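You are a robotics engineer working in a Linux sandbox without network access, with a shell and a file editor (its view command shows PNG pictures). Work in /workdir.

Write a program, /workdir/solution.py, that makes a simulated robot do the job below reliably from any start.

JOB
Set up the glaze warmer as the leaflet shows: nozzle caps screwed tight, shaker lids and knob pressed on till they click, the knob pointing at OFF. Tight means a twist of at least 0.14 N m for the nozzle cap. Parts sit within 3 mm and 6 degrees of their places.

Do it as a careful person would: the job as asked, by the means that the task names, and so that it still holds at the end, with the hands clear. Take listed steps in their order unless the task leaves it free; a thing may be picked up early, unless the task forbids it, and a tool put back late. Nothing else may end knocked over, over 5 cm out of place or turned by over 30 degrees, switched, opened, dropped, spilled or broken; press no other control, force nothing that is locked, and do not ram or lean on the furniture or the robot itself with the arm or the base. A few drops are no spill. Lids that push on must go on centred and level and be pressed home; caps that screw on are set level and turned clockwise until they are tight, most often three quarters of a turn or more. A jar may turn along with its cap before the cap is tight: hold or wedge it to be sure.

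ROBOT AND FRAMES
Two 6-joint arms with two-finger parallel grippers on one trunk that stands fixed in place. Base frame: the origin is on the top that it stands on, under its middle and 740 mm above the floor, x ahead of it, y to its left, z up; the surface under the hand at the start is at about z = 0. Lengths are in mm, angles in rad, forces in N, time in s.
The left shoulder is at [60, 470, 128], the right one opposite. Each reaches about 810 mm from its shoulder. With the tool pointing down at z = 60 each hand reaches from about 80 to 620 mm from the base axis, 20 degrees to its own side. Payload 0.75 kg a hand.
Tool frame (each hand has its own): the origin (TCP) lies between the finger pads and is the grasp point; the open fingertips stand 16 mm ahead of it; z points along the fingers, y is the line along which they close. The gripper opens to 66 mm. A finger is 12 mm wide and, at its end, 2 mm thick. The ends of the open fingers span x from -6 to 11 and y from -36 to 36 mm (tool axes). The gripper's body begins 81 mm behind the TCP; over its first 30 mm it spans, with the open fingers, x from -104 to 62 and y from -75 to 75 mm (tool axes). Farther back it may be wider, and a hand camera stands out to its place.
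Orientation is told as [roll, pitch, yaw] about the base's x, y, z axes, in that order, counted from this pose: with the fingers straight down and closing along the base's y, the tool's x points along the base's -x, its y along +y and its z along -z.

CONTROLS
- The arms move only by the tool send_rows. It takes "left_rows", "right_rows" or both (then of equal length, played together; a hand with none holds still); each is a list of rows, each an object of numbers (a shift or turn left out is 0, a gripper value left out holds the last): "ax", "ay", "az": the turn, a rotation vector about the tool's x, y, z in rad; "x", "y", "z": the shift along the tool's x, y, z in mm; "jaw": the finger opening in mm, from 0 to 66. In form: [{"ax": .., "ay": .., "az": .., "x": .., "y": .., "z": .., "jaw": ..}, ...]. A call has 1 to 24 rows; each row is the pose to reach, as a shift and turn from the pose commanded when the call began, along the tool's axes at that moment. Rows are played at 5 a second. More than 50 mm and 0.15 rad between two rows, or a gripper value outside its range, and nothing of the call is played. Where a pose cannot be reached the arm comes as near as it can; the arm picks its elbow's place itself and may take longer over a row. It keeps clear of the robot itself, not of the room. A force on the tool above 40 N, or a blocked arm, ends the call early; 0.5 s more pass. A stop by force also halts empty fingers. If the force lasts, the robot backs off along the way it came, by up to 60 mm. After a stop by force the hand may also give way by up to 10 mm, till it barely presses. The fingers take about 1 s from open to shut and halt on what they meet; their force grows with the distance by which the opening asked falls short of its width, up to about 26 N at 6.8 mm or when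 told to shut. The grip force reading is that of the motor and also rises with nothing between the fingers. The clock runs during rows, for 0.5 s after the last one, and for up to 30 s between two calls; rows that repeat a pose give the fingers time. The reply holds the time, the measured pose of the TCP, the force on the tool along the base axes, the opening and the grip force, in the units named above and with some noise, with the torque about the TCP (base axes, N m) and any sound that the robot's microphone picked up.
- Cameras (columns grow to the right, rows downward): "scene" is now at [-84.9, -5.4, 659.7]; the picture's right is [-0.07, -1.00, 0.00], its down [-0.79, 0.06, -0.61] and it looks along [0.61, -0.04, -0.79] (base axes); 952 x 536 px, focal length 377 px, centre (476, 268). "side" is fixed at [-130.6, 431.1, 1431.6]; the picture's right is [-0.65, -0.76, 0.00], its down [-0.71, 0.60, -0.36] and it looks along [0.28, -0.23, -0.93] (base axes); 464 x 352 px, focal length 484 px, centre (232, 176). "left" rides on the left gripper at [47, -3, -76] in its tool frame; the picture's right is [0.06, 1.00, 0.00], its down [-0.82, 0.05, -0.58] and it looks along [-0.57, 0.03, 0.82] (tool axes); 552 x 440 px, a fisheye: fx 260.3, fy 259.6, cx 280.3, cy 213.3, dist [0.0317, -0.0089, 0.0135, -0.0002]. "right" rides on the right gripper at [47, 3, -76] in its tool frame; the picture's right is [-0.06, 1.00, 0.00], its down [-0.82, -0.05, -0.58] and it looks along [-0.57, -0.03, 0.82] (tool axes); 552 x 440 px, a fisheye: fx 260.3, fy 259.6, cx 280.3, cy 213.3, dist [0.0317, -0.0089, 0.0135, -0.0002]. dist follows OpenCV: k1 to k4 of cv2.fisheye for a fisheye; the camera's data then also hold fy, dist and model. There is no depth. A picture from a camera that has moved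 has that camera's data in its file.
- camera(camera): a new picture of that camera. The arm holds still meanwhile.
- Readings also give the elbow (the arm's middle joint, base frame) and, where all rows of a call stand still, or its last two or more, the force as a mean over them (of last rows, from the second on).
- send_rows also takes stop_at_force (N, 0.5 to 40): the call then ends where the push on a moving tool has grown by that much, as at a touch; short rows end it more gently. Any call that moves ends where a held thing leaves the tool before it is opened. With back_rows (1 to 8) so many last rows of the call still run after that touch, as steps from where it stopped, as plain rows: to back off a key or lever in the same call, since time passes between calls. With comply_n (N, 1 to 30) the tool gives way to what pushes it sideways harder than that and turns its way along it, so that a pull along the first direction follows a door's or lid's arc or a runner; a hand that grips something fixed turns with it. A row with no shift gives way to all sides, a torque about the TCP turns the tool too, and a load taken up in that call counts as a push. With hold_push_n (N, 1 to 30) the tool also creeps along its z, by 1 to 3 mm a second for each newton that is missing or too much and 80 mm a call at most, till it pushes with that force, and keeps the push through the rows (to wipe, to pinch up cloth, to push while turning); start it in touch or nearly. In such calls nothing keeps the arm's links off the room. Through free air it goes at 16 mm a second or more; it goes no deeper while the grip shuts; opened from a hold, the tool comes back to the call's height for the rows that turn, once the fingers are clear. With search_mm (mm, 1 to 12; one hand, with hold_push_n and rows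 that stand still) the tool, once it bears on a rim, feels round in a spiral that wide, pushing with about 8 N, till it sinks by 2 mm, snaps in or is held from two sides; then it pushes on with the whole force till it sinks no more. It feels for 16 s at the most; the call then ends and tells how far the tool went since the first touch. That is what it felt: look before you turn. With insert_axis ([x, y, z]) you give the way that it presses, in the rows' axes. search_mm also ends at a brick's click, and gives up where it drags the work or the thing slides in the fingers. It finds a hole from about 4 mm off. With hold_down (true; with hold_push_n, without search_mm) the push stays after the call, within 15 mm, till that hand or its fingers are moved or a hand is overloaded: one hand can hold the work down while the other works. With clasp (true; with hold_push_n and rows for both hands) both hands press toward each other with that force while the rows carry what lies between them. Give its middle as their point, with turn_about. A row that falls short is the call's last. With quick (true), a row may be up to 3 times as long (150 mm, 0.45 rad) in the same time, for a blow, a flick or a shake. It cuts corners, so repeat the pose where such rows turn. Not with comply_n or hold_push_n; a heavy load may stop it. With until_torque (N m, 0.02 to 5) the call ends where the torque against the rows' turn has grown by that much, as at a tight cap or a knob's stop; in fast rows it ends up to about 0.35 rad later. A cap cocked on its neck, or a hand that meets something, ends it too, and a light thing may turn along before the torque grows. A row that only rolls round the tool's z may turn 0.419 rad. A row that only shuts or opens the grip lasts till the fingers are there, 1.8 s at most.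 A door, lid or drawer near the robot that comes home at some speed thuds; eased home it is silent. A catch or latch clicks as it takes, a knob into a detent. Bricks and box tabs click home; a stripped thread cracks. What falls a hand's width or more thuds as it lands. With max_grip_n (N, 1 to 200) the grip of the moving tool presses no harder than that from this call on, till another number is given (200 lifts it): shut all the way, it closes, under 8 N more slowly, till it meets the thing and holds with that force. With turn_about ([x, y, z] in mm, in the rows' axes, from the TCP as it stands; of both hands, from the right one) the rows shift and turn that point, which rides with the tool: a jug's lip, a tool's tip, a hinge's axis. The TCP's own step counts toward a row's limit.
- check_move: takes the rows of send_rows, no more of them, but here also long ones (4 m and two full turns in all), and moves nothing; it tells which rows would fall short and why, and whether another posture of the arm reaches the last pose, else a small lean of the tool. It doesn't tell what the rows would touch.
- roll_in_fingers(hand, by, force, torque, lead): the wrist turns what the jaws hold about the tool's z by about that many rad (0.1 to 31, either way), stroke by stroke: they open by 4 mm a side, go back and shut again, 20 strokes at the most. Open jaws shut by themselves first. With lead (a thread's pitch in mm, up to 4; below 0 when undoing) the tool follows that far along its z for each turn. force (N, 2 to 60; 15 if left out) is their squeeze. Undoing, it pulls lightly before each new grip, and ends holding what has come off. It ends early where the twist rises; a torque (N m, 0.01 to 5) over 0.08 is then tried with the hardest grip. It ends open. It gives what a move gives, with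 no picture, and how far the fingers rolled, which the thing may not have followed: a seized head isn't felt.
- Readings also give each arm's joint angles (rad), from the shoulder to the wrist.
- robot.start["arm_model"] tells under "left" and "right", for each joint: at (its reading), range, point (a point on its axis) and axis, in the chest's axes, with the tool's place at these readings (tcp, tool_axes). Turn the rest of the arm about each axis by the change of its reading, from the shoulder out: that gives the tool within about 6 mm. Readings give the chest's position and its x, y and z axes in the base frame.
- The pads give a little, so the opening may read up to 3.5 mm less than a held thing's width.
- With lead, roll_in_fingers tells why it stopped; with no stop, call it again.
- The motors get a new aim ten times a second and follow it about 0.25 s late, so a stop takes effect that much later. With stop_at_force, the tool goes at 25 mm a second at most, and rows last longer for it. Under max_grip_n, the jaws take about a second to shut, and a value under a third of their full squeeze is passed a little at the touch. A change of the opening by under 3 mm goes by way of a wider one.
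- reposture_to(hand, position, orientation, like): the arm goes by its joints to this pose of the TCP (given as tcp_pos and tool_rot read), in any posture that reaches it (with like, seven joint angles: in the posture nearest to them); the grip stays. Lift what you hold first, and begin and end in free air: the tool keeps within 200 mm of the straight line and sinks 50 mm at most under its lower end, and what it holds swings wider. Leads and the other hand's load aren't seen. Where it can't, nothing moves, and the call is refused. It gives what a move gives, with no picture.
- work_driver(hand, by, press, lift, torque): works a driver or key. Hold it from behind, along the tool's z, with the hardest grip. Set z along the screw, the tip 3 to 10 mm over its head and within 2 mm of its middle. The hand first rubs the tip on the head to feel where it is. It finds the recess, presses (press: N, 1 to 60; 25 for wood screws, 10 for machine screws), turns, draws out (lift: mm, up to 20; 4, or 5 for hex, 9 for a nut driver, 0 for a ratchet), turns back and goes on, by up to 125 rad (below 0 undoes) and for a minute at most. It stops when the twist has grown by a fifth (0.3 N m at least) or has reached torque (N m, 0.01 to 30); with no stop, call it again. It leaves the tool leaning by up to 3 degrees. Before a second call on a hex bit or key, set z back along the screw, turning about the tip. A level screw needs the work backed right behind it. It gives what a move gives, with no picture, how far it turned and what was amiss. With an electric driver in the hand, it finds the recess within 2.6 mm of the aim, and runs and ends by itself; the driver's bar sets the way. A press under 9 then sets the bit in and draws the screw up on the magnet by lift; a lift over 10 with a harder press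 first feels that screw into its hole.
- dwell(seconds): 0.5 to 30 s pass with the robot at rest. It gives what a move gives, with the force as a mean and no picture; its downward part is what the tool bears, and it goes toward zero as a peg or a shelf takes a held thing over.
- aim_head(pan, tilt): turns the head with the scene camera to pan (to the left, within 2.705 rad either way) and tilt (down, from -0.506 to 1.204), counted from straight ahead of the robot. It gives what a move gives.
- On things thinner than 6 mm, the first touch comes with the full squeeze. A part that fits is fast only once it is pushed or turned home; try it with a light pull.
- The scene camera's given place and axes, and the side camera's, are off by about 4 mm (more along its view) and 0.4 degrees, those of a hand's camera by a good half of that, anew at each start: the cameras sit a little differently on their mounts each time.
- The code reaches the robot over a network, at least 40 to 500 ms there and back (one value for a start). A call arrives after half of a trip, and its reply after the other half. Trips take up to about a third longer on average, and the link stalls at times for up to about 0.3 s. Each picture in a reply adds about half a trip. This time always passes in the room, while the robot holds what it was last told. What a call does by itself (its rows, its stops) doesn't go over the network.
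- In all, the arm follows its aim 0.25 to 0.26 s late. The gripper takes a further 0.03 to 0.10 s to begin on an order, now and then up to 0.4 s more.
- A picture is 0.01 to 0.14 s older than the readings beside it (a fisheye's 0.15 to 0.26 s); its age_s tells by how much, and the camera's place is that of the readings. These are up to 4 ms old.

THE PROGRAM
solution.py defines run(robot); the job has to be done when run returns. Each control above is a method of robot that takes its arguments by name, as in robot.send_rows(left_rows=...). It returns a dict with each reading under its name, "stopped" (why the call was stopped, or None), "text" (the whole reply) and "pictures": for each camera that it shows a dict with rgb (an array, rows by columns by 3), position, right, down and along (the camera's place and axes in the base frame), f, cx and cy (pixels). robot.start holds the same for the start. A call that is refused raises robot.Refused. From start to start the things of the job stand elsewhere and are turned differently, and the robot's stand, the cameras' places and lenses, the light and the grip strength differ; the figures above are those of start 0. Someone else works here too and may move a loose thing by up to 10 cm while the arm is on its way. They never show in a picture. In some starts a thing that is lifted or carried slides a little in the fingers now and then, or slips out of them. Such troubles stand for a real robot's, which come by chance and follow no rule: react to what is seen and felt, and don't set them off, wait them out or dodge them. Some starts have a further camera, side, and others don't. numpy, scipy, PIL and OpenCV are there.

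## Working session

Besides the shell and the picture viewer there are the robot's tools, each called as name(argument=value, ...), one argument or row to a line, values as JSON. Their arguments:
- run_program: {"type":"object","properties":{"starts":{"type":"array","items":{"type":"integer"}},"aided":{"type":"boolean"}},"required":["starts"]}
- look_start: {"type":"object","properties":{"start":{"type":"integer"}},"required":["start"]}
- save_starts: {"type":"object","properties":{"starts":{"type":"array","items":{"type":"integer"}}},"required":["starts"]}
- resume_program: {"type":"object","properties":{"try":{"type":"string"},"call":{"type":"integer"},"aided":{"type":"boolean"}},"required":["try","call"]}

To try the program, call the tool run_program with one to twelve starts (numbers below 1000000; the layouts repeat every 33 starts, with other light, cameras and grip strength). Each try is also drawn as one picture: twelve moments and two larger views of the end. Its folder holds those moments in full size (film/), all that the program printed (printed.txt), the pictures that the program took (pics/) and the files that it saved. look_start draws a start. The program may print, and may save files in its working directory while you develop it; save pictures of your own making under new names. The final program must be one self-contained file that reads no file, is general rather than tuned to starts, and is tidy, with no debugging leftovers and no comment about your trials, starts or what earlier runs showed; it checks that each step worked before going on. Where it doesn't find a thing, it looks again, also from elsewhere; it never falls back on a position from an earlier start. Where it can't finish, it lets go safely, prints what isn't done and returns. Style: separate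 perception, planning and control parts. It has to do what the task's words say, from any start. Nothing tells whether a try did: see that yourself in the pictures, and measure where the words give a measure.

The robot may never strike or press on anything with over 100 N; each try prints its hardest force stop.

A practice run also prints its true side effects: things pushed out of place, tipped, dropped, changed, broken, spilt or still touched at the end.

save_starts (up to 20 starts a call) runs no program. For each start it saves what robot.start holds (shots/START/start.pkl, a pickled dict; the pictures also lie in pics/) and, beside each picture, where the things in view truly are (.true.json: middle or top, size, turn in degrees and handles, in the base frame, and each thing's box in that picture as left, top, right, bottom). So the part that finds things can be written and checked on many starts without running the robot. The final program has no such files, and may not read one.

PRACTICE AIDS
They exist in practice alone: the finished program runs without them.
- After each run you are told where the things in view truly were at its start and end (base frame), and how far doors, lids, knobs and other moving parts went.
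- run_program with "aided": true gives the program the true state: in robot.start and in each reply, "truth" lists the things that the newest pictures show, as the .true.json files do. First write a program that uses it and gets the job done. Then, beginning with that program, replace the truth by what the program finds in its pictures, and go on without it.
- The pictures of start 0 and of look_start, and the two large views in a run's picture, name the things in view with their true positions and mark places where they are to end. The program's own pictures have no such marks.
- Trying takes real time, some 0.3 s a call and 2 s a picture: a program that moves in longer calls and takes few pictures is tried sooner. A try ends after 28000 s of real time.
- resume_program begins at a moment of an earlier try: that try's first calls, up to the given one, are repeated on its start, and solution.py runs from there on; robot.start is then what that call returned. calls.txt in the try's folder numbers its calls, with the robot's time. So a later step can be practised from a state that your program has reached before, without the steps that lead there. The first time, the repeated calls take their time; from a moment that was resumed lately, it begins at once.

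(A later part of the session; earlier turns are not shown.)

```bash
cd /workdir; cat src/d_world.py src/f_eyes.py
```

```text
# ======================================================================================
# Perception: what is known of the hands and of the table
# ======================================================================================

class Drift:
    """How far a tool truly lies from where its motors read it, as a twist that varies smoothly with
    the joint angles: a Gaussian process that learns from the hand's pictures."""
    FRAMES = ((1.2 * DEG, 3), (1.8 * DEG, 4), (1.5 * DEG, 2), (1.2 * DEG, 1.5))
    RIPPLES = ((0.9, 0.8 * DEG, 4.0), (0.15, 0.12 * DEG, 0.6))
    WEIGHTS = np.array([0.7, 1, 1, 1, 1, 0.35])
    MEMORY = 70

    def __init__(self, chain):
        self.chain = chain
        self.joints, self.rows, self.values = np.zeros((0, 6)), np.zeros((0, 6, 6)), np.zeros((0, 6))
        self.pulls, self.steady, self.precision = np.zeros((0, 6)), np.zeros(6 * len(self.FRAMES)), np.zeros((0, 0))
        self.latest = np.zeros(6)

    def _basis(self, joints):
        """Twists that are constant in the base, the turret, the wrist and the tool."""
        tool = self.chain.forward(joints)[..., :3, :3]
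        frames = (np.eye(3), about(2, self.chain.sense * joints[..., 0]),
                  tool @ about(2, -self.chain.sense * joints[..., 5]), tool)
        basis = np.zeros(joints.shape + (6 * len(frames),))
        for k, (frame, (turns, shifts)) in enumerate(zip(frames, self.FRAMES)):
            basis[..., :3, 6 * k:6 * k + 3], basis[..., 3:, 6 * k + 3:6 * k + 6] = turns * frame, shifts * frame
        return basis

    def _ripples(self, first, second):
        square = cdist(first * self.WEIGHTS, second * self.WEIGHTS, "sqeuclidean")
        return [(np.exp(-0.5 * square / width ** 2), spread(turns, shifts)) for width, turns, shifts in self.RIPPLES]

    def _covariance(self, first, second):
        steady = self._basis(first).reshape(-1, len(self.steady)) @ self._basis(second).reshape(-1, len(self.steady)).T
        return steady + sum(np.kron(near, size) for near, size in self._ripples(first, second))

    def _noise(self, joints):
        jacobian = 0.0005 * self.chain.jacobian(joints)
        return jacobian @ jacobian.T + spread(0.02 * DEG, 0.1)

    def at(self, joints):
        flat = joints.reshape(-1, 6)
        ripple = sum(near @ self.pulls @ size for near, size in self._ripples(flat, self.joints))
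        nearness = np.exp(-0.5 * cdist(flat, self.joints[-1:], "sqeuclidean") / 0.4 ** 2).sum(1, keepdims=True)
        return (self._basis(flat) @ self.steady + ripple + nearness * self.latest).reshape(joints.shape)

    def doubt(self, joints):
        link = self._covariance(joints[None], self.joints)
        return self._covariance(joints[None], joints[None]) + self._noise(joints) - link @ self.precision @ link.T

    def learn(self, joints, before, after):
        """Takes in what a picture added: `before` and `after` are the twist's mean and covariance."""
        scale = np.r_[[DEG] * 3, 1, 1, 1]
        old, new = (np.linalg.inv(doubt / np.outer(scale, scale)) for _, doubt in (before, after))
        gains, axes = np.linalg.eigh(new - old)
        gains = np.sqrt(np.maximum(gains, 1e-4))
        rows = gains[:, None] * axes.T / scale
        value = rows @ before[0] + np.where(gains > 0.02, axes.T @ new @ ((after[0] - before[0]) / scale) / gains, 0)
        keep = np.flatnonzero((length((self.joints - joints) * self.WEIGHTS) > 0.02)
                              | (length(self.rows[:, :, 3:]).sum(1) > 3 * length(rows[:, 3:]).sum()))
        if len(keep) >= self.MEMORY:
            apart = cdist(self.joints[keep], self.joints[keep]) + 9 * np.tri(len(keep))
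            keep = np.delete(keep, apart[:-8].min(1).argmin())
        self.joints, self.rows, self.values = (np.r_[known[keep], [fresh]] for known, fresh in
                                               ((self.joints, joints), (self.rows, rows), (self.values, value)))
        rows = block_diag(*self.rows)
        prior = self._covariance(self.joints, self.joints) + block_diag(*map(self._noise, self.joints))
        gain = np.linalg.solve(rows @ prior @ rows.T + np.eye(len(rows)), rows).T
        self.precision, self.pulls = gain @ rows, (gain @ self.values.ravel()).reshape(-1, 6)
        self.steady = np.einsum("nij,ni->j", self._basis(self.joints), self.pulls)
        self.latest = self.latest + after[0] - self.at(joints)


def box_points(box, pitch):
    """Points on the surface of a box (x0, x1, y0, y1, z0, z1)."""
    ends = np.reshape(box[:6], (3, 2))
    points = lattice(*(np.linspace(a, b, int(np.ceil((b - a) / pitch)) + 1) for a, b in ends))
    return points[((points == ends[:, 0]) | (points == ends[:, 1])).any(1)]


class Hand:
    """An arm as it is read and as it truly stands, and what it holds.  `hold` is the load's pose in
    the tool's frame as last seen, `seized` the one in which it was gripped or to which it has slid."""
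    LINK_RADII = np.repeat([40, 38, 44], [8, 8, 3])

    def __init__(self, name, start):
        self.name = name
        self.chain = Chain(np.add(start["chest position"], start["arm_model"][name]["point"][1]))
        self.drift = Drift(self.chain)
        self.load, self.hold, self.seized = None, np.eye(4), np.eye(4)
        self.read(start)
        self.mount = self.told_mount = inverse(self.chain.forward(self.joints)) @ camera_pose(start["pictures"][name])

    def read(self, reply):
        """Takes in a reply's readings; the tool's pose sharpens the coarse joint angles."""
        roll, pitch, yaw = reply[f"{self.name}_tool_rot"]
        reading = pose(about(2, yaw) @ about(1, pitch) @ about(0, roll) @ DOWN, reply[f"{self.name}_tcp_pos"])
        joints = np.delete(reply[f"{self.name}_joint angles"], 2)
        weights = np.repeat([1 / 0.0004, 1 / 0.12], 3)
        rows = self.chain.jacobian(joints) * weights[:, None]
        miss = twist_between(self.chain.forward(joints), reading) * weights
        self.joints = joints + np.linalg.solve(rows.T @ rows + np.eye(6) / 0.001 ** 2, rows.T @ miss)
        self.gap = reply[f"{self.name}_finger_gap"]
        self.twist = -reading[:3, 2] @ reply[f"{self.name}_torque"]

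    def take_hold(self, part, seen):
        """Notes that the fingers hold a part at about the pose `seen`; they square it to their pads."""
        holds = [nearest_spin(part.kind, inverse(grip.pose), seen) for grip in part.kind.grips]
        moves = [twist_between(pose(position=PINCH), seen @ inverse(hold) @ pose(position=PINCH)) for hold in holds]
        best = np.argmin(length(moves * np.repeat([60, 1], 3)))
        hold = shifted(turned_about(holds[best], moves[best][1] * Y, PINCH), moves[best][3:] * [1, 0, 1])
        self.load, self.hold, self.seized, part.seated = part, hold, hold.copy(), False

    def tool_at(self, joints):
        return twisted(self.chain.forward(joints), self.drift.at(joints))

    @property
    def tool(self):
        return self.tool_at(self.joints)

    def joints_for(self, tools, rounds=3):
        """The joint readings at which the tool truly has these poses."""
        joints = self.chain.solve(tools)
        for _ in range(rounds):
            joints = self.chain.solve(twisted(tools, -self.drift.at(np.maximum(joints, self.chain.LOW))))
        return joints

    def link_balls(self, joints):
        """Middles of the balls, of LINK_RADII, that enclose the arm up to the gripper's motor."""
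        tool, axes, places = self.chain.links(joints)
        shoulder, elbow, wrist = (places[..., k, None, :] for k in (1, 2, 3))
        upper = elbow - shoulder
        crank = 0.96 * upper - 0.19 * cross(axes[..., 1, None, :], upper)
        shares = np.linspace(0, 1, 8)[:, None]
        return np.concatenate([shoulder + (0.1 + 0.9 * shares) * crank, elbow + shares * (wrist - elbow),
                               wrist + shares[1:4] * 105 * tool[..., None, :3, 2]], axis=-2)


class Thing(Body):
    """One of the things on the table.  It is `known` once it has been seen, until it is missed."""

    def __init__(self, kind, place=None):
        super().__init__(kind.solids, np.eye(4) if place is None else place)
        self.kind, self.known, self.seated, self.support = kind, place is not None, False, np.nan

    @property
    def centre(self):
        return carry(self.pose, self.kind.centre)


class World:
    """The warmer, the things round it and the two hands."""

    def __init__(self, start):
        self.hands = [Hand(name, start) for name in ("left", "right")]
        self.warmer, self.leaflet = Thing(WARMER), Thing(LEAFLET)
        self.parts = [Thing(kind) for kind in (INSERT, PLATE, *BOTTLES, *SHAKERS, KNOB, THERMOMETER, *[CAP, LID] * 3)]
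        self.robot = Body([lathe([(radius, 0, UNKNOWN), (radius, top, UNKNOWN), (0, top, UNKNOWN)], (x, y, 0), 3, 500)
                           for x, y, radius, top in ROBOT_POSTS], np.eye(4))

    def other(self, hand):
        return self.hands[1 - self.hands.index(hand)]

    def holder(self, part):
        return next((hand for hand in self.hands if hand.load is part), None)

    def standing(self):
        """The parts whose place is known and that no hand holds."""
        return [part for part in self.parts if part.known and not self.holder(part)]

    def scenery(self):
        return [thing for thing in (self.warmer, self.leaflet) if thing.known] + self.standing() + [self.robot]

    def ground(self, points):
        """The height of whatever would bear a thing at these points."""
        height = np.zeros(points.shape[:-1])
        if self.warmer.known:
            local = carry(inverse(self.warmer.pose), points)
            for box in WARMER.bounds[:GROUND_BOXES]:
                height[footprint_distance(local, box) < 0] = box[5]
        return height

    def lowered(self, kind, poses):
        """The poses, moved up or down till the thing touches the ground."""
        points = carry(poses, kind.outside)
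        return shifted(poses, (self.ground(points) - points[..., 2]).max(-1)[..., None] * Z)

    def nearest_rest(self, kind, place):
        """The pose nearest to this one in which the thing lies flat."""
        up = place[2, :3]
        spins = about(2, [-heading(-up)]) if kind.folds == ROUND else kind.spins[:, :3, :3]
        ups = np.array([(rest @ spin)[2] for rest in kind.rests for spin in spins])
        level = turned_about(place, swing(place[:3, :3] @ ups[(ups @ up).argmax()], Z), carry(place, kind.centre))
        return self.lowered(kind, level)


# ======================================================================================
# Perception: taking pictures and keeping the world up to date
# ======================================================================================

SEARCH_ORDER = [[INSERT], [PLATE], BOTTLES, SHAKERS, [LID, CAP], [KNOB], [THERMOMETER]]
STANDARDS = (0.68, 0.66, 0.6, 0.55, 0.47)
# How far a load may be from where it was gripped, about the pinch: if it sits firm, and if it slides.
FIRM = spread([0.8 * DEG, 0.7 * DEG, 0.25 * DEG], [0.6, 0.3, 0.6])
SLIDE = spread([2 * DEG, 10 * DEG, 0.5 * DEG], [4, 0.5, 5])


def snug(kind):
    """How far a part may be from the middle of its seat when it sits in it."""
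    return spread([0.3 / kind.radius, 0.3 / kind.radius, 2 / kind.radius], [0.8, 0.8, 0.6 if kind.squat else 0.2])


def blot(picture, points, margin):
    """Marks the convex shape round some points as unusable in a picture."""
    if (((points - picture.eye) @ picture.pose[:3, 2]) > 1).all() or picture.lens is not None:
        mask = np.zeros(picture.valid.shape, np.uint8)
        outline = cv2.convexHull(np.clip(picture.project(points), -3000, 3000).astype(np.int32))
        cv2.fillConvexPoly(mask, outline, 1)
        cv2.polylines(mask, [outline], True, 1, 2 * margin + 1)
        picture.valid &= mask == 0


def blot_arm(picture, hand, own):
    """Marks what an arm hides as unusable; `own` tells that the picture is from its own camera."""
    tool = picture.pose @ inverse(hand.mount) if own else hand.tool
    ahead = own or unit(tool[:3, 3] - picture.eye) @ picture.pose[:3, 2] > 0.2
    for side, piece in itertools.product((-1, 1), FINGER_SOLIDS if ahead else ()):
        points = np.r_[piece.corners, piece.points]
        blot(picture, carry(tool, (points + Y * hand.gap / 2) * [1, side, 1]), 4 if own else 10)
    for box in GRIPPER_BOXES if ahead and not own else ():
        blot(picture, carry(tool, box_points(box, 200)), 10)
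    mask = np.zeros(picture.valid.shape, np.uint8)
    mask[GRIPPER_ROW:] = own
    for middle, radius in zip(hand.link_balls(hand.joints)[:12 if own else None], hand.LINK_RADII):
        if unit(middle - picture.eye) @ picture.pose[:3, 2] > 0.3:
            outline = picture.project(middle + radius * unit(box_points((-1, 1) * 3, 1)))
            cv2.fillConvexPoly(mask, cv2.convexHull(np.clip(outline, -3000, 3000).astype(np.int32)), 1)
    picture.valid &= mask == 0


def calibrate_mount(hand, pictures):
    """Finds where a hand's camera truly sits from the dark outlines of the fingers.  `pictures` are
    pairs of a picture and the gap between the fingers."""
    shares = np.linspace(0, 1, 8)[:, None, None]
    lines = (FINGER_LINES[:, 0] + shares * (FINGER_LINES[:, 1] - FINGER_LINES[:, 0])).reshape(-1, 3)
    along = np.tile(unit(FINGER_LINES[:, 1] - FINGER_LINES[:, 0]), (len(shares), 1))
    deviations = np.repeat([0.22 * DEG, 2.0], 3)

    def traced(error, shift=0.0):
        back = inverse(twisted(hand.told_mount, error * deviations))
        return np.array([[picture.project(carry(picture.pose @ back, (lines + shift * along + Y * gap / 2) * [1, side, 1]))
                          for side in (-1, 1)] for picture, gap in pictures])

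    error = np.zeros(6)
    for reach in (18, 10, 5, 3):
        pixels = traced(error)
        outward = unit(traced(error, 0.1) - pixels)[..., ::-1] * [[[1, -1]], [[-1, 1]]]
        steps = np.arange(-reach, reach + 0.1, 0.25)
        grey = np.array([sample(picture.contrast[..., 0].copy(), rows.reshape(-1, len(steps), 2)) - 30 for (picture, _), rows
                         in zip(pictures, pixels[..., None, :] + steps[:, None] * outward[..., None, :])])
        rise = ((grey[..., 14:] - grey[..., 8:-6]) * (grey[..., :-14] < 70)).reshape(pixels.shape[:-1] + (-1,))
        edges = pixels + steps[11:-3][rise.argmax(-1)][..., None] * outward
        outward *= (rise.max(-1) > 15)[..., None]
        error = least_squares(lambda guess: np.r_[((traced(guess) - edges) * outward).sum(-1).ravel(), 0.7 * guess],
                              error, loss="soft_l1", f_scale=0.7, max_nfev=15).x
    hand.mount = twisted(hand.told_mount, error * deviations)


class Eyes:
    """Takes pictures and keeps the world in step with them."""

    def __init__(self, call, world):
        self.call, self.world = call, world

    def _take(self, camera):
        return Picture(self.call("camera", camera=camera)["pictures"][camera])

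    def _in_view(self, picture, things, share=0.3):
        return [thing for thing in things
                if picture.shows(picture.project(carry(thing.pose, thing.kind.outside))).mean() > share]

    def overview(self):
        """A picture from the head, aligned with the warmer; None if the warmer isn't found.  If the
        warmer has been moved, the parts in it go along and the others have to be sought again."""
        world, picture = self.world, self._take("scene")
        told, before, known = picture.pose, world.warmer.pose, world.warmer.known
        for hand in world.hands:
            blot_arm(picture, hand, own=False)
        if known:
            fit([(picture, world.warmer)], [picture], world.scenery(), (4, 2.5, 1.5, 1))
            if Contour(picture, world.warmer, world.scenery()).support() > 0.5:
                return picture
        picture.pose, picture.doubt = told, CAMERA_DOUBT
        if not find_warmer(world, picture):
            world.warmer.pose, world.warmer.known = before, known
            return None
        for part in world.standing():
            part.pose, part.known = world.warmer.pose @ inverse(before) @ part.pose, part.seated
        return picture

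    def confirm(self, hand, part):
        """Whether a part is seen to sit where it has been seated, and not better if it is taken to be
        shifted or to lean.  If it doesn't sit there, it is sought round there."""
        place, part.doubt = part.pose, snug(part.kind)
        picture, scenery = self.look(hand, [part]), self.world.scenery()
        settled, starts, fits = (part.pose, part.doubt), [part.pose], []
        if part.support < 0.72:
            starts += [turned_about(place, 7 * DEG * axis, part.centre) for axis in about(2, np.arange(6) * np.pi / 3)[:, 0]]
        for start in starts:
            part.pose, part.doubt = start, spread(5 * DEG, 4)
            fit([(picture, part)], [part], scenery, (5, 3, 2, 1.3, 1))
            fits.append((np.nan_to_num(self._support(picture, part, scenery)), part.pose, part.doubt))
        loose, part.pose, part.doubt = max(fits, key=lambda result: result[0])
        miss = twist_between(nearest_spin(part.kind, place, part.pose), part.pose)
        #D note(' confirm', part.kind.name, '%.2f %.2f' % (part.support, loose), twist_between(place, settled[0])/UN, miss/UN)
        if part.support < 0.5 or loose > part.support + 0.12 and (length(miss[:3]) > 4 * DEG or length(miss[3:]) > 3.5):
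            part.seated, part.known = False, loose > 0.6
            self.search([picture], [part], part.centre, 130)
        else:
            part.pose, part.doubt = settled
        return part.seated

    def look(self, hand, focus=()):
        """A picture from a hand.  It corrects the hand's pose, its load's, and those of the `focus` things.
        If little is where it should be, a second picture is taken and the hand is trusted less."""
        for leeway in (1, 2.5):
            picture = self._take(hand.name)
            if hand.mount is hand.told_mount:
                calibrate_mount(hand, [(picture, hand.gap)])
            picture.pose = hand.tool @ hand.mount
            for arm in self.world.hands:
                blot_arm(picture, arm, own=arm is hand)
            if hand.load:
                self._follow_load(hand, picture)
            missed = self._follow_hand(hand, picture, focus, leeway)
            if missed is not None:
                break
        for part in self.world.standing():
            if part in missed and not part.seated:
                part.known = False
                self.search([picture], [part], part.centre, 130)
                #D note('   MISSED', part.kind.name, 'refound' if part.known else 'lost', part.centre, 'focus' if part in focus else '')
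                part.known |= part not in focus
            if part in focus and part.kind.folds == 1 and not part.seated:
                self._try_reversed(picture, part)
        return picture

    def _try_reversed(self, picture, part):
        """Turns a nearly symmetric part end for end if it fits the picture better that way."""
        scenery, straight_on = self.world.scenery(), (part.pose, part.doubt)
        support = self._support(picture, part, scenery)
        part.pose, part.doubt = part.pose @ pose(about(2, np.pi)), part.doubt + spread([0, 0, 3 * DEG], [1.5, 1.5, 0])
        fit([(picture, part)], [part], scenery, (3, 2, 1.3, 1))
        #D note('   reversed', part.kind.name, '%.2f %.2f' % (support, self._support(picture, part, scenery)))
        if not self._support(picture, part, scenery) > support + 0.02:
            part.pose, part.doubt = straight_on

    def _follow_load(self, hand, picture):
        """Fits the load where it was gripped; if it fits clearly better elsewhere, it has slid."""
        tool, load, scenery = hand.tool, hand.load, self.world.scenery()
        axes = block_diag(tool[:3, :3], tool[:3, :3])

        def doubt_at(point, doubt):
            arm = lever(point - carry(tool, PINCH)) @ axes
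            return arm @ doubt @ arm.T

        def fitted(start, doubt, blurs):
            load.pose, load.doubt = start, doubt_at(start[:3, 3], doubt)
            fit([(picture, load)], [load], scenery, blurs)
            return Contour(picture, load, scenery).support(), inverse(tool) @ load.pose

        load.pose = expected = tool @ hand.seized
        twist = best_twist(picture, [load], scenery, doubt_at(picture.eye, SLIDE))
        slid = [fitted(start, SLIDE / 3, (4, 2.5, 1.5, 1))
                for start in (expected, picture.pose @ inverse(twisted(picture.pose, twist)) @ expected)]
        load.support, hand.hold = fitted(tool @ hand.seized, FIRM, (2.5, 1.5, 1))
        if max(support for support, _ in slid) < 0.6 > load.support:
            slid += [fitted(turned_about(expected, angle * DEG * tool[:3, 1], carry(tool, PINCH)), SLIDE / 2, (7, 4, 2.5, 1.5, 1))
                     for angle in (-80, -60, -45, -30, -15, 15, 30, 45, 60, 80)]
        support, hold = max(slid, key=lambda result: result[0])
        #D note('   load %.2f' % load.support, twist_between(hand.seized, hand.hold)/UN, '%.2f' % support, twist_between(hand.seized, hold)/UN)
        margin = min(0.05 + 0.25 * length(twist_between(hand.seized, hold)[:3]), 0.13) if support > 0.66 else 0.2
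        if support > load.support + margin:
            hand.take_hold(load, hold)
            load.support, hand.hold = support, hold
        load.pose = tool @ hand.hold
        for box in load.kind.bounds:
            points = np.vstack([solid.points for solid in load.solids])
            blot(picture, carry(load.pose, points[box_distance(points, box) < 0.5]), 3)

    def _follow_hand(self, hand, picture, focus, leeway):
        """Fits the camera to the warmer and the nearest parts, and returns those that aren't there.
        Without extra `leeway` for the hand's pose, a poor fit is dropped and None is returned."""
        world, told, scenery = self.world, picture.pose, self.world.scenery()
        before = hand.drift.at(hand.joints), leeway ** 2 * (2 * hand.drift.doubt(hand.joints) + spread(0.1 * DEG, 0.5 * leeway))
        arm = lever(picture.eye - hand.tool[:3, 3])
        doubt = arm @ before[1] @ arm.T
        # Little but glare shows of the insert once it sits in the warmer.
        plain = [part for part in world.standing() if part in focus or not (part.seated and part.kind is INSERT)]
        marks = sorted(self._in_view(picture, plain, 0.15),
                       key=lambda part: (part not in focus, length(part.centre - picture.eye)))[:7]
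        priors = {part: (part.pose, part.doubt + (spread(0.1 * DEG, 0.12) if part.seated else spread([0, 0, DEG], [1, 1, 0])))
                  for part in marks}
        # A part that is to be gripped has to show clearly, or nearly as clearly as it did before.
        needed = {part: 0.4 if part.seated or part not in focus else 0.47 if 0.6 < part.support < 0.8 else 0.56 for part in marks}
        start = twisted(told, best_twist(picture, [world.warmer, *marks], scenery, doubt + spread(0, 1)))
        while True:
            picture.pose, picture.doubt = start, doubt
            fit([(picture, thing) for thing in (world.warmer, *marks)], [picture, *self._reset(marks, priors)],
                scenery, (3.5, 2, 1.3, 1), means={picture: told})
            for thing in (world.warmer, *marks):
                thing.support = self._support(picture, thing, scenery)
            #D note('   look', hand.name[0], twist_between(told, picture.pose)/UN, 'sd', np.sqrt(np.diag(picture.doubt))/UN, ' '.join(f'{p.kind.name[:4]}{p.support:.2f}' for p in (world.warmer, *marks)), 'AGAIN' if leeway > 1 else '')
            if leeway == 1 and np.nansum([thing.support - 0.55 for thing in (world.warmer, *marks)]) < 0:
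                self._reset(marks, priors)
                return None
            absent = [part for part in marks if part.support < needed[part]]
            if not absent:
                break
            marks = [part for part in marks if part not in self._reset(absent, priors)]
        back = np.linalg.inv(arm)
        after = twist_between(hand.chain.forward(hand.joints), picture.pose @ inverse(hand.mount)), back @ picture.doubt @ back.T
        if not world.warmer.support < 0.4:
            hand.drift.learn(hand.joints, before, after)
        return [part for part in (*self._in_view(picture, priors, 0.6), *focus) if part not in marks]

    @staticmethod
    def _reset(parts, priors):
        for part in parts:
            part.pose, part.doubt = priors[part]
        return parts

    @staticmethod
    def _support(picture, thing, scenery):
        """The share of a thing's contour that lies on edges; NaN if too little of it is in view."""
        contour = Contour(picture, thing, scenery)
        return contour.support(1.5) if contour.extent.sum() > (400 if thing.kind is WARMER else 60) else np.nan

    def search(self, pictures, parts, near=(0, 0, 0), within=np.inf):
        """Looks for missing parts in pictures: the large and plain ones first, and ever less strictly."""
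        world = self.world
        bodies = world.scenery() + [Body([TABLE_TOP], world.warmer.pose)]
        search = Search(world, [Evidence(picture, bodies) for picture in pictures])
        for standard, group in itertools.product(STANDARDS, SEARCH_ORDER):
            search.find([part for part in parts if part.kind in group], standard, near, within)
        return search
```

```bash
cd /workdir; cat src/g_plan.py
```

```text
# ======================================================================================
# Planning: clearance, grips, stop-overs and routes
# ======================================================================================

class Cloud:
    """Points on a moving shape, in clusters so that far ones can be skipped."""

    def __init__(self, points, count):
        seeds = farthest_apart(points, count)
        groups = [points[cdist(points, seeds).argmin(1) == k] for k in range(len(seeds))]
        self.points = np.array([np.resize(group, (max(map(len, groups)), 3)) for group in groups], np.float32)
        self.middles = (self.points.min(1) + self.points.max(1)) / 2
        self.radii = length(self.points - self.middles[:, None]).max(1)


@functools.cache
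def finger_cloud(gap):
    tip, root = FINGER_SOLIDS
    points = np.r_[tip.corners, tip.points[tip.points[:, 2] > -36], farthest_apart(root.points, 30)] + Y * gap / 2
    return Cloud(np.r_[points, points * [1, -1, 1]], 12)


@functools.cache
def load_cloud(kind):
    return Cloud(kind.outside, 6)


GRIPPER_CLOUD = Cloud(np.vstack([box_points(box, 17) for box in GRIPPER_BOXES]), 24)
FAR = 25.0


class Room:
    """Tells how far one arm and its load keep from everything else, up to FAR.  With `alone`, the other
    arm is taken to be parked."""

    def __init__(self, world, hand, without=(), alone=False):
        self.hand, other = hand, world.other(hand)
        posture = PARKED if alone else other.joints
        self.obstacles = [(world.warmer.pose, box) for box in ROOM_BOUNDS]
        self.obstacles += [(thing.pose, box) for thing in (world.warmer, world.leaflet, *world.standing())
                           if thing not in without for box in thing.kind.bounds]
        self.obstacles += [(other.tool_at(posture), (*box, 0)) for box in (*GRIPPER_BOXES, (-28, 28, -58, 58, -82, 16))]
        self.obstacles += [(pose(position=middle), (-radius, radius) * 3 + (radius,))
                           for middle, radius in zip(other.link_balls(posture)[8:], other.LINK_RADII[8:])]
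        posts = sorted([*ROBOT_POSTS, MAST], key=lambda post: post[1] * hand.chain.shoulder[1])
        self.obstacles += [(np.eye(4), (x - r, x + r, y - r, y + r, 0, top, r)) for x, y, r, top in posts]
        self.own_foot = sum(post[1] * hand.chain.shoulder[1] > 0 for post in posts)

    def gaps(self, cloud, poses):
        """The distance of a cloud from each obstacle (columns) for each pose (rows)."""
        result = np.full((len(poses), len(self.obstacles)), FAR)
        middles = carry(poses, cloud.middles)
        for column, (frame, box) in enumerate(self.obstacles):
            back = inverse(frame)
            rows, groups = np.nonzero(box_distance(carry(back, middles), box) < cloud.radii + FAR)
            if len(rows):
                points = carry((back @ poses[rows]).astype(np.float32), cloud.points[groups])
                np.minimum.at(result[:, column], rows, box_distance(points, np.float32(box)).min(1))
        return result

    def body_gap(self, tools, joints):
        """The least distance of the gripper's body and of the arm, for each pose."""
        balls = self.hand.link_balls(joints)
        links = [(box_distance(carry(inverse(frame), balls), box) - self.hand.LINK_RADII).min(1)
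                 for frame, box in self.obstacles[:-self.own_foot]]
        return np.minimum(np.min(links, axis=0), self.gaps(GRIPPER_CLOUD, tools).min(1))

    def foot_gap(self, joints, opening):
        """How far the gripper is from being kept off the arm's own foot, in each posture and on its way up."""
        chain = self.hand.chain
        balls, foot = (np.r_[half, half * [1, -1, 1, 1]]
                       for half in (np.r_[FINGER_BALLS + [0, opening / 2, 0, 0], BODY_BALLS], FOOT_BALLS))
        apart = (carry(chain.forward(joints), balls[:, :3]) - chain.shoulder * [1, 1, 0])[..., None, :] - foot[:, :3]
        return (length(np.maximum(apart, [-np.inf, -np.inf, 0])) - balls[:, 3:] - foot[:, 3]).min((-1, -2))

    def least_gap(self, joints, opening):
        """The least distance of the whole arm and its load, for each posture."""
        hand, tools = self.hand, self.hand.tool_at(joints)
        least = np.min([self.body_gap(tools, joints), self.foot_gap(joints, opening),
                        self.gaps(finger_cloud(round(opening)), tools).min(1)], axis=0)
        return np.minimum(least, self.gaps(load_cloud(hand.load.kind), tools @ hand.hold).min(1)) if hand.load else least


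def within_reach(hand, tool, pivot=PINCH):
    """Joint angles for a tool pose; where it is out of reach, the tool leans outward about `pivot`."""
    point = carry(tool, pivot)
    sideways = unit(cross(point - hand.chain.shoulder, Z))
    leans = turn(np.outer(np.linspace(0, 1, 40) ** 1.6 * 1.2, sideways))
    joints = hand.joints_for(pose(leans, point - leans @ point) @ tool)
    if abs(joints[0, 5]) > 2.5:
        joints[:, 5] = joints[0, 5] + wrapped(joints[:, 5] - joints[0, 5])
    slack = hand.chain.slack(joints * [1, 1, 1, 1, 1, 0])
    return np.clip(joints[np.minimum(slack, 0).argmax()], hand.chain.LOW, hand.chain.HIGH)


def straight(hand, start, end, step=12):
    """Postures that take the tool from one pose to another, with the fingertips on a straight line."""
    start, end = (tool @ pose(position=PINCH) for tool in (start, end))
    twist = twist_between(start, end)
    count = int(max(length(twist[3:]) / step, length(twist[:3]) / 0.15)) + 1
    path = np.array([within_reach(hand, twisted(start, twist * k / count) @ pose(position=-PINCH)) for k in range(count + 1)])
    path[:, 5] = np.clip(np.unwrap(path[:, 5]), hand.chain.LOW[5], hand.chain.HIGH[5])
    return path


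def finely(path, step=0.04):
    return np.vstack([path[:1]] + [np.linspace(a, b, int(abs((b - a) * [1, 1, 1, 0.6, 0.6, 0.3]).max() / step) + 2)[1:]
                                   for a, b in zip(path, path[1:])])


PARKED = np.array([0.0, -0.45, 1.55, 0.0, 1.75, 0.0])
# Shoulder, elbow, forearm roll and wrist pitch for swinging the arm round: held high, and drawn in.
RAISED, TUCKED = [-0.1, 1.2, 0, 1.85], [-0.75, 1.9, 0, 1.75]


def swung(shape, start, end):
    """Postures between two others in which the arm swings round in this shape."""
    return [np.r_[joints[0], shape, (start[5] + end[5]) / 2] for joints in (start, end)]


def aside(waist, start, end):
    """Postures between two others that swing the arm aside and turn the wrist there."""
    return [np.r_[waist, joints[1:]] for joints in (start, end)]


DETOURS = [lambda start, end: [], *(functools.partial(swung, shape) for shape in (RAISED, TUCKED)),
           *(functools.partial(aside, waist) for waist in (0.2, 0.6))]


def rising(hand, joints, slant):
    """Postures that lift the tool from this one in steps of 12 mm: straight up at first, and then, if the
    arm is folded, at a slant away from its shoulder."""
    tool = hand.tool_at(joints)
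    outward = slant * (joints[2] > 1.8) * unit((tool[:3, 3] - hand.chain.shoulder) * [1, 1, 0])
    path = np.array([within_reach(hand, shifted(tool, height * Z + max(height - 24, 0) * outward))
                     for height in np.arange(0, max(350 - tool[2, 3], 1), 12)])
    path[:, 5] = np.clip(np.unwrap(path[:, 5]) - path[0, 5] + joints[5], hand.chain.LOW[5], hand.chain.HIGH[5])
    return np.r_[[joints], path[1:]]


def route(world, hand, goal, opening):
    """A path of postures to the goal that keeps as low as is safe, or None if all would hit something."""
    room, ends = Room(world, hand), np.array([hand.joints, goal])
    levels, best, least_lack = hand.tool_at(ends)[:, 2, 3], None, np.inf
    at_ends = np.maximum(room.least_gap(ends, opening), [-np.inf, 0])
    lifts = [[rising(hand, end, slant) for end in ends] for slant in (0, 0.4, 0.9)]
    for detour, rises, height in itertools.product(DETOURS, lifts, range(min(int(levels.min()), 340), 370, 30)):
        up, down = (rise[:1 + max(int((height - level) / 12), 0)] for rise, level in zip(rises, levels))
        path = finely(np.array([*up, *detour(up[-1], down[-1]), *down[::-1]]))
        places, gaps = hand.chain.forward(path)[:, :3, 3], room.least_gap(path, opening)
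        wanted = np.min([gap - 3 + 0.3 * np.maximum(length(places - place) - 10, 0)
                         for gap, place in zip(at_ends, places[[0, -1]])], axis=0)
        lack = (np.minimum(wanted, 20) - gaps).max()
        if lack < least_lack - 1 and (gaps > np.minimum(wanted - 5, 2)).all():
            best, least_lack = path, lack
        if least_lack <= 0:
            break
    return best


def viewpoint(world, hand, target, distance):
    """A free posture in which a hand's camera has the target well above the fingertips, or None."""
    room, offset = Room(world, hand), (target - hand.chain.shoulder) * [1, 1, 0]
    sight = hand.mount[:3, 3] + distance * unit([-0.2, 0, 1])
    for lean in np.clip((length(offset) - 200) / 448, -0.3, 0.3) + np.array([0, -0.2, 0.2, -0.4, -0.6]):
        rotation = about(2, heading(offset)) @ about(1, -lean) @ DOWN
        joints = within_reach(hand, pose(rotation, target - rotation @ sight), sight)
        wrist = hand.chain.links(joints)[2][-1]
        if (wrist - hand.chain.shoulder) @ unit(offset) > 70 and room.least_gap(joints[None], FULL_GAP)[0] > 20:
            return joints
    return None


def stand_off(room, tool, distance):
    """The tool's pose drawn back along its fingers, by `distance` or as far as there is room."""
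    poses = tool @ pose(position=np.outer([1, 0.75, 0.5], -distance * Z))
    joints = np.array([within_reach(room.hand, drawn) for drawn in poses])
    return poses[np.minimum(room.body_gap(room.hand.tool_at(joints), joints), 10).argmax()]


def best_opening(room, tool, width):
    """How wide the fingers had best open round a part, between its neighbours."""
    joints = within_reach(room.hand, tool)

    def cost(gap):
        return crowding(room.gaps(finger_cloud(round(gap)), tool[None]), 8, np.inf).sum() \
            + 3 * crowding(room.foot_gap(joints, gap), 16, np.inf) - 0.1 * gap

    return min((min(width + extra, FULL_GAP) for extra in (22, 16, 12, 9)), key=cost)


def turning(hand, tool, centre, angle, sink=0.0):
    """Postures that turn the tool clockwise about the upright through `centre`, by `angle` or as far as
    the joints go, and the angle that they cover."""
    shares = np.linspace(0, 1, int(abs(angle) / 0.08) + 2)
    path = hand.joints_for(np.array([shifted(turned_about(tool, -angle * share * Z, centre), -sink * share * Z)
                                     for share in shares]))
    path[:, 5] = np.unwrap(np.r_[hand.joints[5], path[:, 5]])[1:]
    slack = hand.chain.slack(path)
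    count = np.argmax(np.r_[slack < min(slack[0], 0.03) - 0.01, True])
    return np.clip(path[:count], hand.chain.LOW, hand.chain.HIGH), angle * shares[count - 1]


def screwing_grip(world, cap):
    """The hand, and its grip on a seated cap, that turn the cap farthest in one stroke."""
    options = []
    for hand in world.hands:
        room = Room(world, hand, without=[cap], alone=True)
        for grip in grips(*CAP_GRIP, (0,), (0, 4, 8, 12, 18)):
            tools = pose(about(2, -0.1 * np.arange(126)), cap.pose[:3, 3]) @ grip.pose
            joints = hand.joints_for(tools, 1)
            free = (hand.chain.slack(joints) > 0.12) & (room.least_gap(joints, grip.width + 14) > 2)
            blocked = np.flatnonzero(np.r_[True, ~free, True])
            first, count = blocked[np.diff(blocked).argmax()], np.diff(blocked).max() - 1
            if count:
                merit = 0.1 * count + 2 * joints[first, 2] + 6 * tilt_of(grip.pose)
                options.append((merit, hand, Grip(inverse(cap.pose) @ tools[first], grip.width)))
    return max(options, key=lambda option: option[0], default=(0, None, None))[1:]


@dataclass(eq=False)
class Stop:
    """A pose at which a part is taken or left.  It is let go in the pose `arrival` if that differs,
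    and comes straight down over the last `depth`.  Fingers that come at it with a `cant` tip it
    square to their pads as they shut."""
    pose: np.ndarray
    arrival: np.ndarray = None
    depth: float = 6.0
    cost: float = 0.0
    strictness: float = 1.0
    cant: float = 0.0

    def tools(self, grip_poses, taking):
        canted = turned_about(np.eye(4), self.cant * X, PINCH)
        return (self.pose if taking or self.arrival is None else self.arrival) @ grip_poses @ canted


@dataclass(eq=False)
class Transfer:
    """One hand takes a part with a grip and leaves it at `stop`, with the tool at `release`."""
    hand: Hand
    grip: Grip
    stop: Stop
    release: np.ndarray
    cost: float


class Planner:
    """Finds the cheapest way of getting a part to its seat, if need be by setting it down on the way
    to stand it up or to pass it to the other hand."""
    STOP_COST = 5.0

    def __init__(self, world, part, whim=0.0):
        """With `whim`, the grips' costs are blurred by up to so much, so that another plan gets its turn."""
        self.world, self.part, self.kind = world, part, part.kind
        holders = [hand for hand in world.hands if hand.load is part]
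        choices = [Grip(inverse(hand.hold), hand.gap + 1.5) for hand in holders] or self.kind.grips
        self.rooms = [Room(world, hand, without=[part], alone=True) for hand in holders or world.hands]
        self.grips = self.kind.spins[:, None] @ np.array([grip.pose for grip in choices])
        self.widths, self.faces, costs = np.array([(grip.width, grip.face, grip.cost) for grip in choices]).T
        self.penalties = costs / 2 + whim * RANDOM.random(self.grips.shape[:2])

    def grip_costs(self, room, stops, taking):
        """The cost of each grip at each stop, indexed by stop, spin and grip."""
        hand = room.hand
        tools = np.array([stop.tools(self.grips, taking) for stop in stops])
        costs = np.full(tools.shape[:3], np.inf)
        index = np.array(np.nonzero((tools[..., 2, 2] < -0.45) & (abs(tools[..., 2, 1]) < 0.55)))
        index = index[:, hand.chain.slack(hand.chain.solve(tools[tuple(index)])) > -0.4]
        tools = tools[tuple(index)]
        if not len(tools):
            return costs
        depth = np.array([stop.depth for stop in stops])[index[0]]
        joints, above = hand.joints_for(tools, 1), hand.joints_for(shifted(tools, np.outer(depth + 4, Z)), 1)
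        slack = np.minimum(hand.chain.slack(joints), hand.chain.slack(above))
        keep = (slack > 0.02) & (abs(joints[:, 5]) < 2.7)
        index, tools, joints, slack = index[:, keep], tools[keep], joints[keep], slack[keep]
        strictness = np.array([stop.strictness for stop in stops])[index[0]]
        lean, stretch = np.arccos(-tools[:, 2, 2].clip(-1, 1)), np.maximum(1.1 - joints[:, 2], 0)
        total = strictness * ((lean / 0.6) ** 2 + 3 * stretch ** 2) + (tools[:, 2, 1] / 0.25) ** 2 \
            + 4 * np.maximum(1 - slack / 0.35, 0) ** 2 + 0.05 * joints[:, 5] ** 2 + 0.3 * joints[:, 3] ** 2
        total += crowding(room.body_gap(tools, joints) - 2, 14)
        spans = self.widths[index[2]] + self.faces[index[2]] * np.abs([stop.cant for stop in stops])[index[0]]
        total[spans > FULL_GAP] = np.inf
        for span in np.unique(spans):
            same, opening = np.flatnonzero((spans == span) & np.isfinite(total)), round(min(span + 9, FULL_GAP))
            total[same] += crowding(room.gaps(finger_cloud(opening), tools[same]), 8, 5).sum(1) \
                + 3 * crowding(room.foot_gap(joints[same], opening), 16, 3)
        costs[tuple(index)] = total
        return costs + self.penalties

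    def spots(self, count):
        """Level places with room all round, spread over the table, with a cost for each."""
        places = lattice(np.arange(110, 520, 20), np.arange(-520, 521, 20), [0])
        rim = (self.kind.radius * 0.6 + 14) * about(2, np.arange(8) * np.pi / 4)[:, 0]
        ground = self.world.ground(places[:, None] + rim)
        places[:, 2] = ground[:, 0]
        places = places[(np.ptp(ground, axis=1) == 0) & (ground[:, 0] <= BOARD_TOP)]
        free = np.min([box_distance(carry(inverse(frame), places * [1, 1, 0] + 15 * Z), box)
                       for frame, box in self.rooms[0].obstacles if frame is not self.world.warmer.pose or box[5] > BOARD_TOP], axis=0)
        free -= self.kind.radius * 0.6
        spots = []
        while len(spots) < count and free.max() > 22:
            best = (np.minimum(free, 60) - 0.04 * abs(places[:, 1])).argmax()
            spots.append((places[best], 3 * max(1 - free[best] / 60, 0)))
            free[length(places - places[best]) < 75] = -1e3
        return spots

    def stopovers(self, thorough):
        """Poses in which the part can be set down on the way: upright, and if `thorough` also lying."""
        kind, stops = self.kind, []
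        for place, cost in self.spots(14):
            for rest in kind.rests[:2 if thorough and not kind.squat else 1]:
                turns = 8 if rest[2, 2] < 0.99 else max(12 // kind.folds, 1)
                for rotation in about(2, np.arange(turns) * np.pi / (4 if rest[2, 2] < 0.99 else 6)) @ rest:
                    stops.append(Stop(self.world.lowered(kind, pose(rotation, place - rotation @ kind.centre)), cost=cost))
            if thorough and kind.squat:
                for upright, axis in itertools.product(stops[-turns::2], about(2, np.arange(6) * np.pi / 3)[:, 0]):
                    arrival = self.world.lowered(kind, turned_about(upright.pose, axis * 35 * DEG, place))
                    stops.append(Stop(upright.pose, arrival, cost=cost + 2))
        return self._fitting(stops)

    def _fitting(self, stops):
        """Those stops at which the whole part is over level ground and clear of other things."""
        poses = np.reshape([stop.pose for stop in stops], (-1, 4, 4))
        outline = carry(poses, self.kind.centre + 1.1 * (self.kind.outside - self.kind.centre))
        clear = self.rooms[0].gaps(load_cloud(self.kind), shifted(poses, 12 * Z)).min(1) > 10
        return list(itertools.compress(stops, clear & (np.ptp(self.world.ground(outline), axis=1) == 0)))

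    def transfer(self, goal):
        """The first transfer of the best sequence, or None if there is none."""
        best, starts = None, [Stop(squared(self.part), cost=60 * cant ** 2, cant=cant) for cant in (0, 0.25, -0.25, 0.42, -0.42)]
        for depth in range(3):
            if best is None or best.cost > depth * self.STOP_COST + 3:
                stops = self.stopovers(thorough=depth > 1) if depth else []
                best = self._cheapest(starts, stops, goal) or best
        return best

    def onward(self, goal=None):
        """The transfer for a part that is already held: to the goal if that is easy, else to the table."""
        transfer = goal and self._easiest([goal])
        if transfer and transfer.cost < 3 * self.STOP_COST:
            return transfer
        hanging = about(2, np.arange(4) * np.pi / 2) @ DOWN @ self.rooms[0].hand.hold[:3, :3]
        stops = self.stopovers(thorough=True)
        stops += self._fitting([Stop(self.world.lowered(self.kind, pose(rotation, place - rotation @ self.kind.centre)), cost=cost + 20)
                                for place, cost in self.spots(14) for rotation in hanging])
        return self._easiest(stops) or transfer

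    def _easiest(self, stops):
        costs = self.grip_costs(self.rooms[0], stops, False)[..., 0] + [[stop.cost] for stop in stops]
        if not np.isfinite(costs.min()):
            return None
        target, spin = np.unravel_index(costs.argmin(), costs.shape)
        left = stops[target].tools(self.grips[spin, 0], False)
        return Transfer(self.rooms[0].hand, Grip(self.grips[0, 0], self.widths[0]), stops[target], left, costs.min())

    def _cheapest(self, starts, stopovers, goal):
        ends, count = [*stopovers, goal], len(starts)
        taking = np.array([self.grip_costs(room, starts + stopovers, True) for room in self.rooms])
        leaving = np.array([self.grip_costs(room, ends, False) for room in self.rooms])
        tolls = np.array([stop.cost + self.STOP_COST for stop in stopovers] + [0])
        onward = np.r_[np.full(len(stopovers), np.inf), 0]
        for _ in range(3):
            rest = leaving.min(2) + (tolls + onward)[:, None]
            totals = taking.min(2) + rest.min(1, keepdims=True)
            onward[:-1] = totals[:, count:].min((0, 2))
        totals = totals[:, :count] + [[start.cost] for start in starts]
        if not np.isfinite(totals.min()):
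            return None
        side, start, grip = np.unravel_index(totals.argmin(), totals.shape)
        end = rest[side, :, grip].argmin()
        taken = starts[start].tools(self.grips[taking[side, start, :, grip].argmin(), grip], True)
        left = ends[end].tools(self.grips[leaving[side, end, :, grip].argmin(), grip], False)
        #D if start: note(' cant', self.kind.name, starts[start].cant)
        chosen = Grip(inverse(self.part.pose) @ taken, self.widths[grip], spare=self.faces[grip] * abs(starts[start].cant))
        return Transfer(self.world.hands[side], chosen, ends[end], left, totals.min())


def crowding(gaps, comfortable, brush=0.0):
    """The cost of coming so close; an overlap by up to `brush` just nudges a thing aside."""
    return np.where(gaps > -brush, 4 * np.maximum(1 - gaps / comfortable, 0) ** 2 + 3 * np.maximum(-gaps, 0), np.inf)


def squared(part):
    """A part's pose; a round one is spun about its axis till its y axis is level."""
    return part.pose @ pose(about(2, heading(-part.pose[2]))) if part.kind.folds == ROUND else part.pose


# ======================================================================================
# Planning: the leaflet's steps
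# ======================================================================================

@dataclass(eq=False)
class Gate:
    """An opening that a part's foot meets `height` above its seat and is tried into by `stroke`.  A long
    part is slanted `along` and `across` itself so that one edge or corner goes in first; it is pushed
    against the walls and then levelled.  If its middle is `guided` already, it is turned instead of
    shifted across."""
    height: float
    stroke: float
    along: float = 0.0
    across: float = 0.0
    guided: bool = False

    def way_in(self, kind, seated, shoulder):
        """The part's poses from just above the opening into it."""
        slants, halves = np.array([self.along, self.across]), kind.bounds[0, [1, 3]]
        sides = np.sign(slants) * np.sign((shoulder - seated[:3, 3]) @ seated[:3, :2])

        def at(shares, up, outward):
            """The pose with these shares of the slants, and the lowest corner so far up and outward."""
            slopes, shift = slants * shares, sides * outward
            yaw = self.guided * sides[0] * shift[1] / halves[0]
            return seated @ pose(about(2, yaw) @ turn(cross(Z, np.r_[sides * slopes, 0])),
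                                 (shift[0], 0 if self.guided else shift[1], self.height + slopes @ halves + up))

        if not slants.any():
            return [at(0, 6, 0), at(0, -self.stroke, 0)]
        dip = -1.3 * (slants * halves)[slants > 0].min()
        way = [at(1, 6, -3), at(1, dip, -3), at(1, dip, 1.5)]
        if self.along:
            return way + [at((1, 0), dip, (2, 1)), at(0, -self.stroke, (1.5, 0))]
        return way + [at(0, -self.stroke, 0)]


@dataclass(eq=False)
class Seat:
    """Where a part belongs: at `offset` in its host's frame.  `part` is the one that has been seen to
    sit there; it is `fast` once it has clicked or is tight.  A cap has been `turned` and has `sunk` so far."""
    label: str
    kind: Kind
    host: Thing
    offset: np.ndarray
    gates: list
    part: Thing = None
    fast: bool = False
    turned: float = 0.0
    sunk: float = 0.0
    tries: int = 0

    @property
    def done(self):
        return self.part is not None and (self.fast or self.kind not in (CAP, *PRESSED))

    @property
    def depth(self):
        return self.gates[0].height

    @property
    def pose(self):
        entry = self.host.pose @ shifted(self.offset, self.depth * Z)
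        return pose(about(2, heading(entry[:3, 0])), entry[:3, 3] - self.depth * Z)

    @property
    def home(self):
        return shifted(self.pose, -self.sunk * Z)

    def stop(self):
        return Stop(self.pose, depth=self.depth, strictness=1 if self.kind is THERMOMETER else 4)

    def nearest(self, place):
        return nearest_spin(self.kind, self.pose, place)

    def foot_heights(self, place):
        """How far the points round the part's foot lie above their places."""
        return carry(place, self.kind.shell[self.kind.shell[:, 2] < 0.5])[:, 2] - self.pose[2, 3]

    def is_past(self, gate, place):
        """Whether the part's foot is well inside a gate."""
        miss = twist_between(self.nearest(place), place)
        return length(miss[:3]) < 25 * DEG and length(miss[3:5]) < 9 \
            and self.foot_heights(place).max() < gate.height - 0.4 * gate.stroke


def seats_of(world):
    """The seats in the leaflet's order."""
    part = {thing.kind: thing for thing in world.parts}
    warmer, plate = world.warmer, part[PLATE]
    return [
        Seat("water insert", INSERT, warmer, pose(about(2, -np.pi / 2), (42.1, 0, 34)), [Gate(58, 15, 0.06, 0.17)]),
        Seat("well plate", PLATE, part[INSERT], pose(position=52 * Z), [Gate(34, 12, 0, 0.22), Gate(8.6, 9, 0.055, 0.12, True)]),
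        Seat("thermometer", THERMOMETER, plate, pose(position=(88.7, 0, -38)), [Gate(42, 9)]),
        *[Seat(kind.name, kind, plate, pose(position=(x, 0, -48)), [Gate(52, 8)]) for kind, x in zip(BOTTLES, WELLS)],
        *[Seat(f"cap of the {kind.name}", CAP, part[kind], pose(position=111 * Z), [Gate(7, 7)]) for kind in BOTTLES],
        *[Seat(kind.name, kind, warmer, pose(position=ring), [Gate(11, 7)]) for kind, ring in zip(SHAKERS, RINGS)],
        *[Seat(f"lid of the {kind.name}", LID, part[kind], pose(position=52 * Z), [Gate(8, 7)]) for kind in SHAKERS],
        Seat("heat knob", KNOB, warmer, pose(about(2, np.pi), SHAFT + 2 * Z), [Gate(10, 7)])]
```

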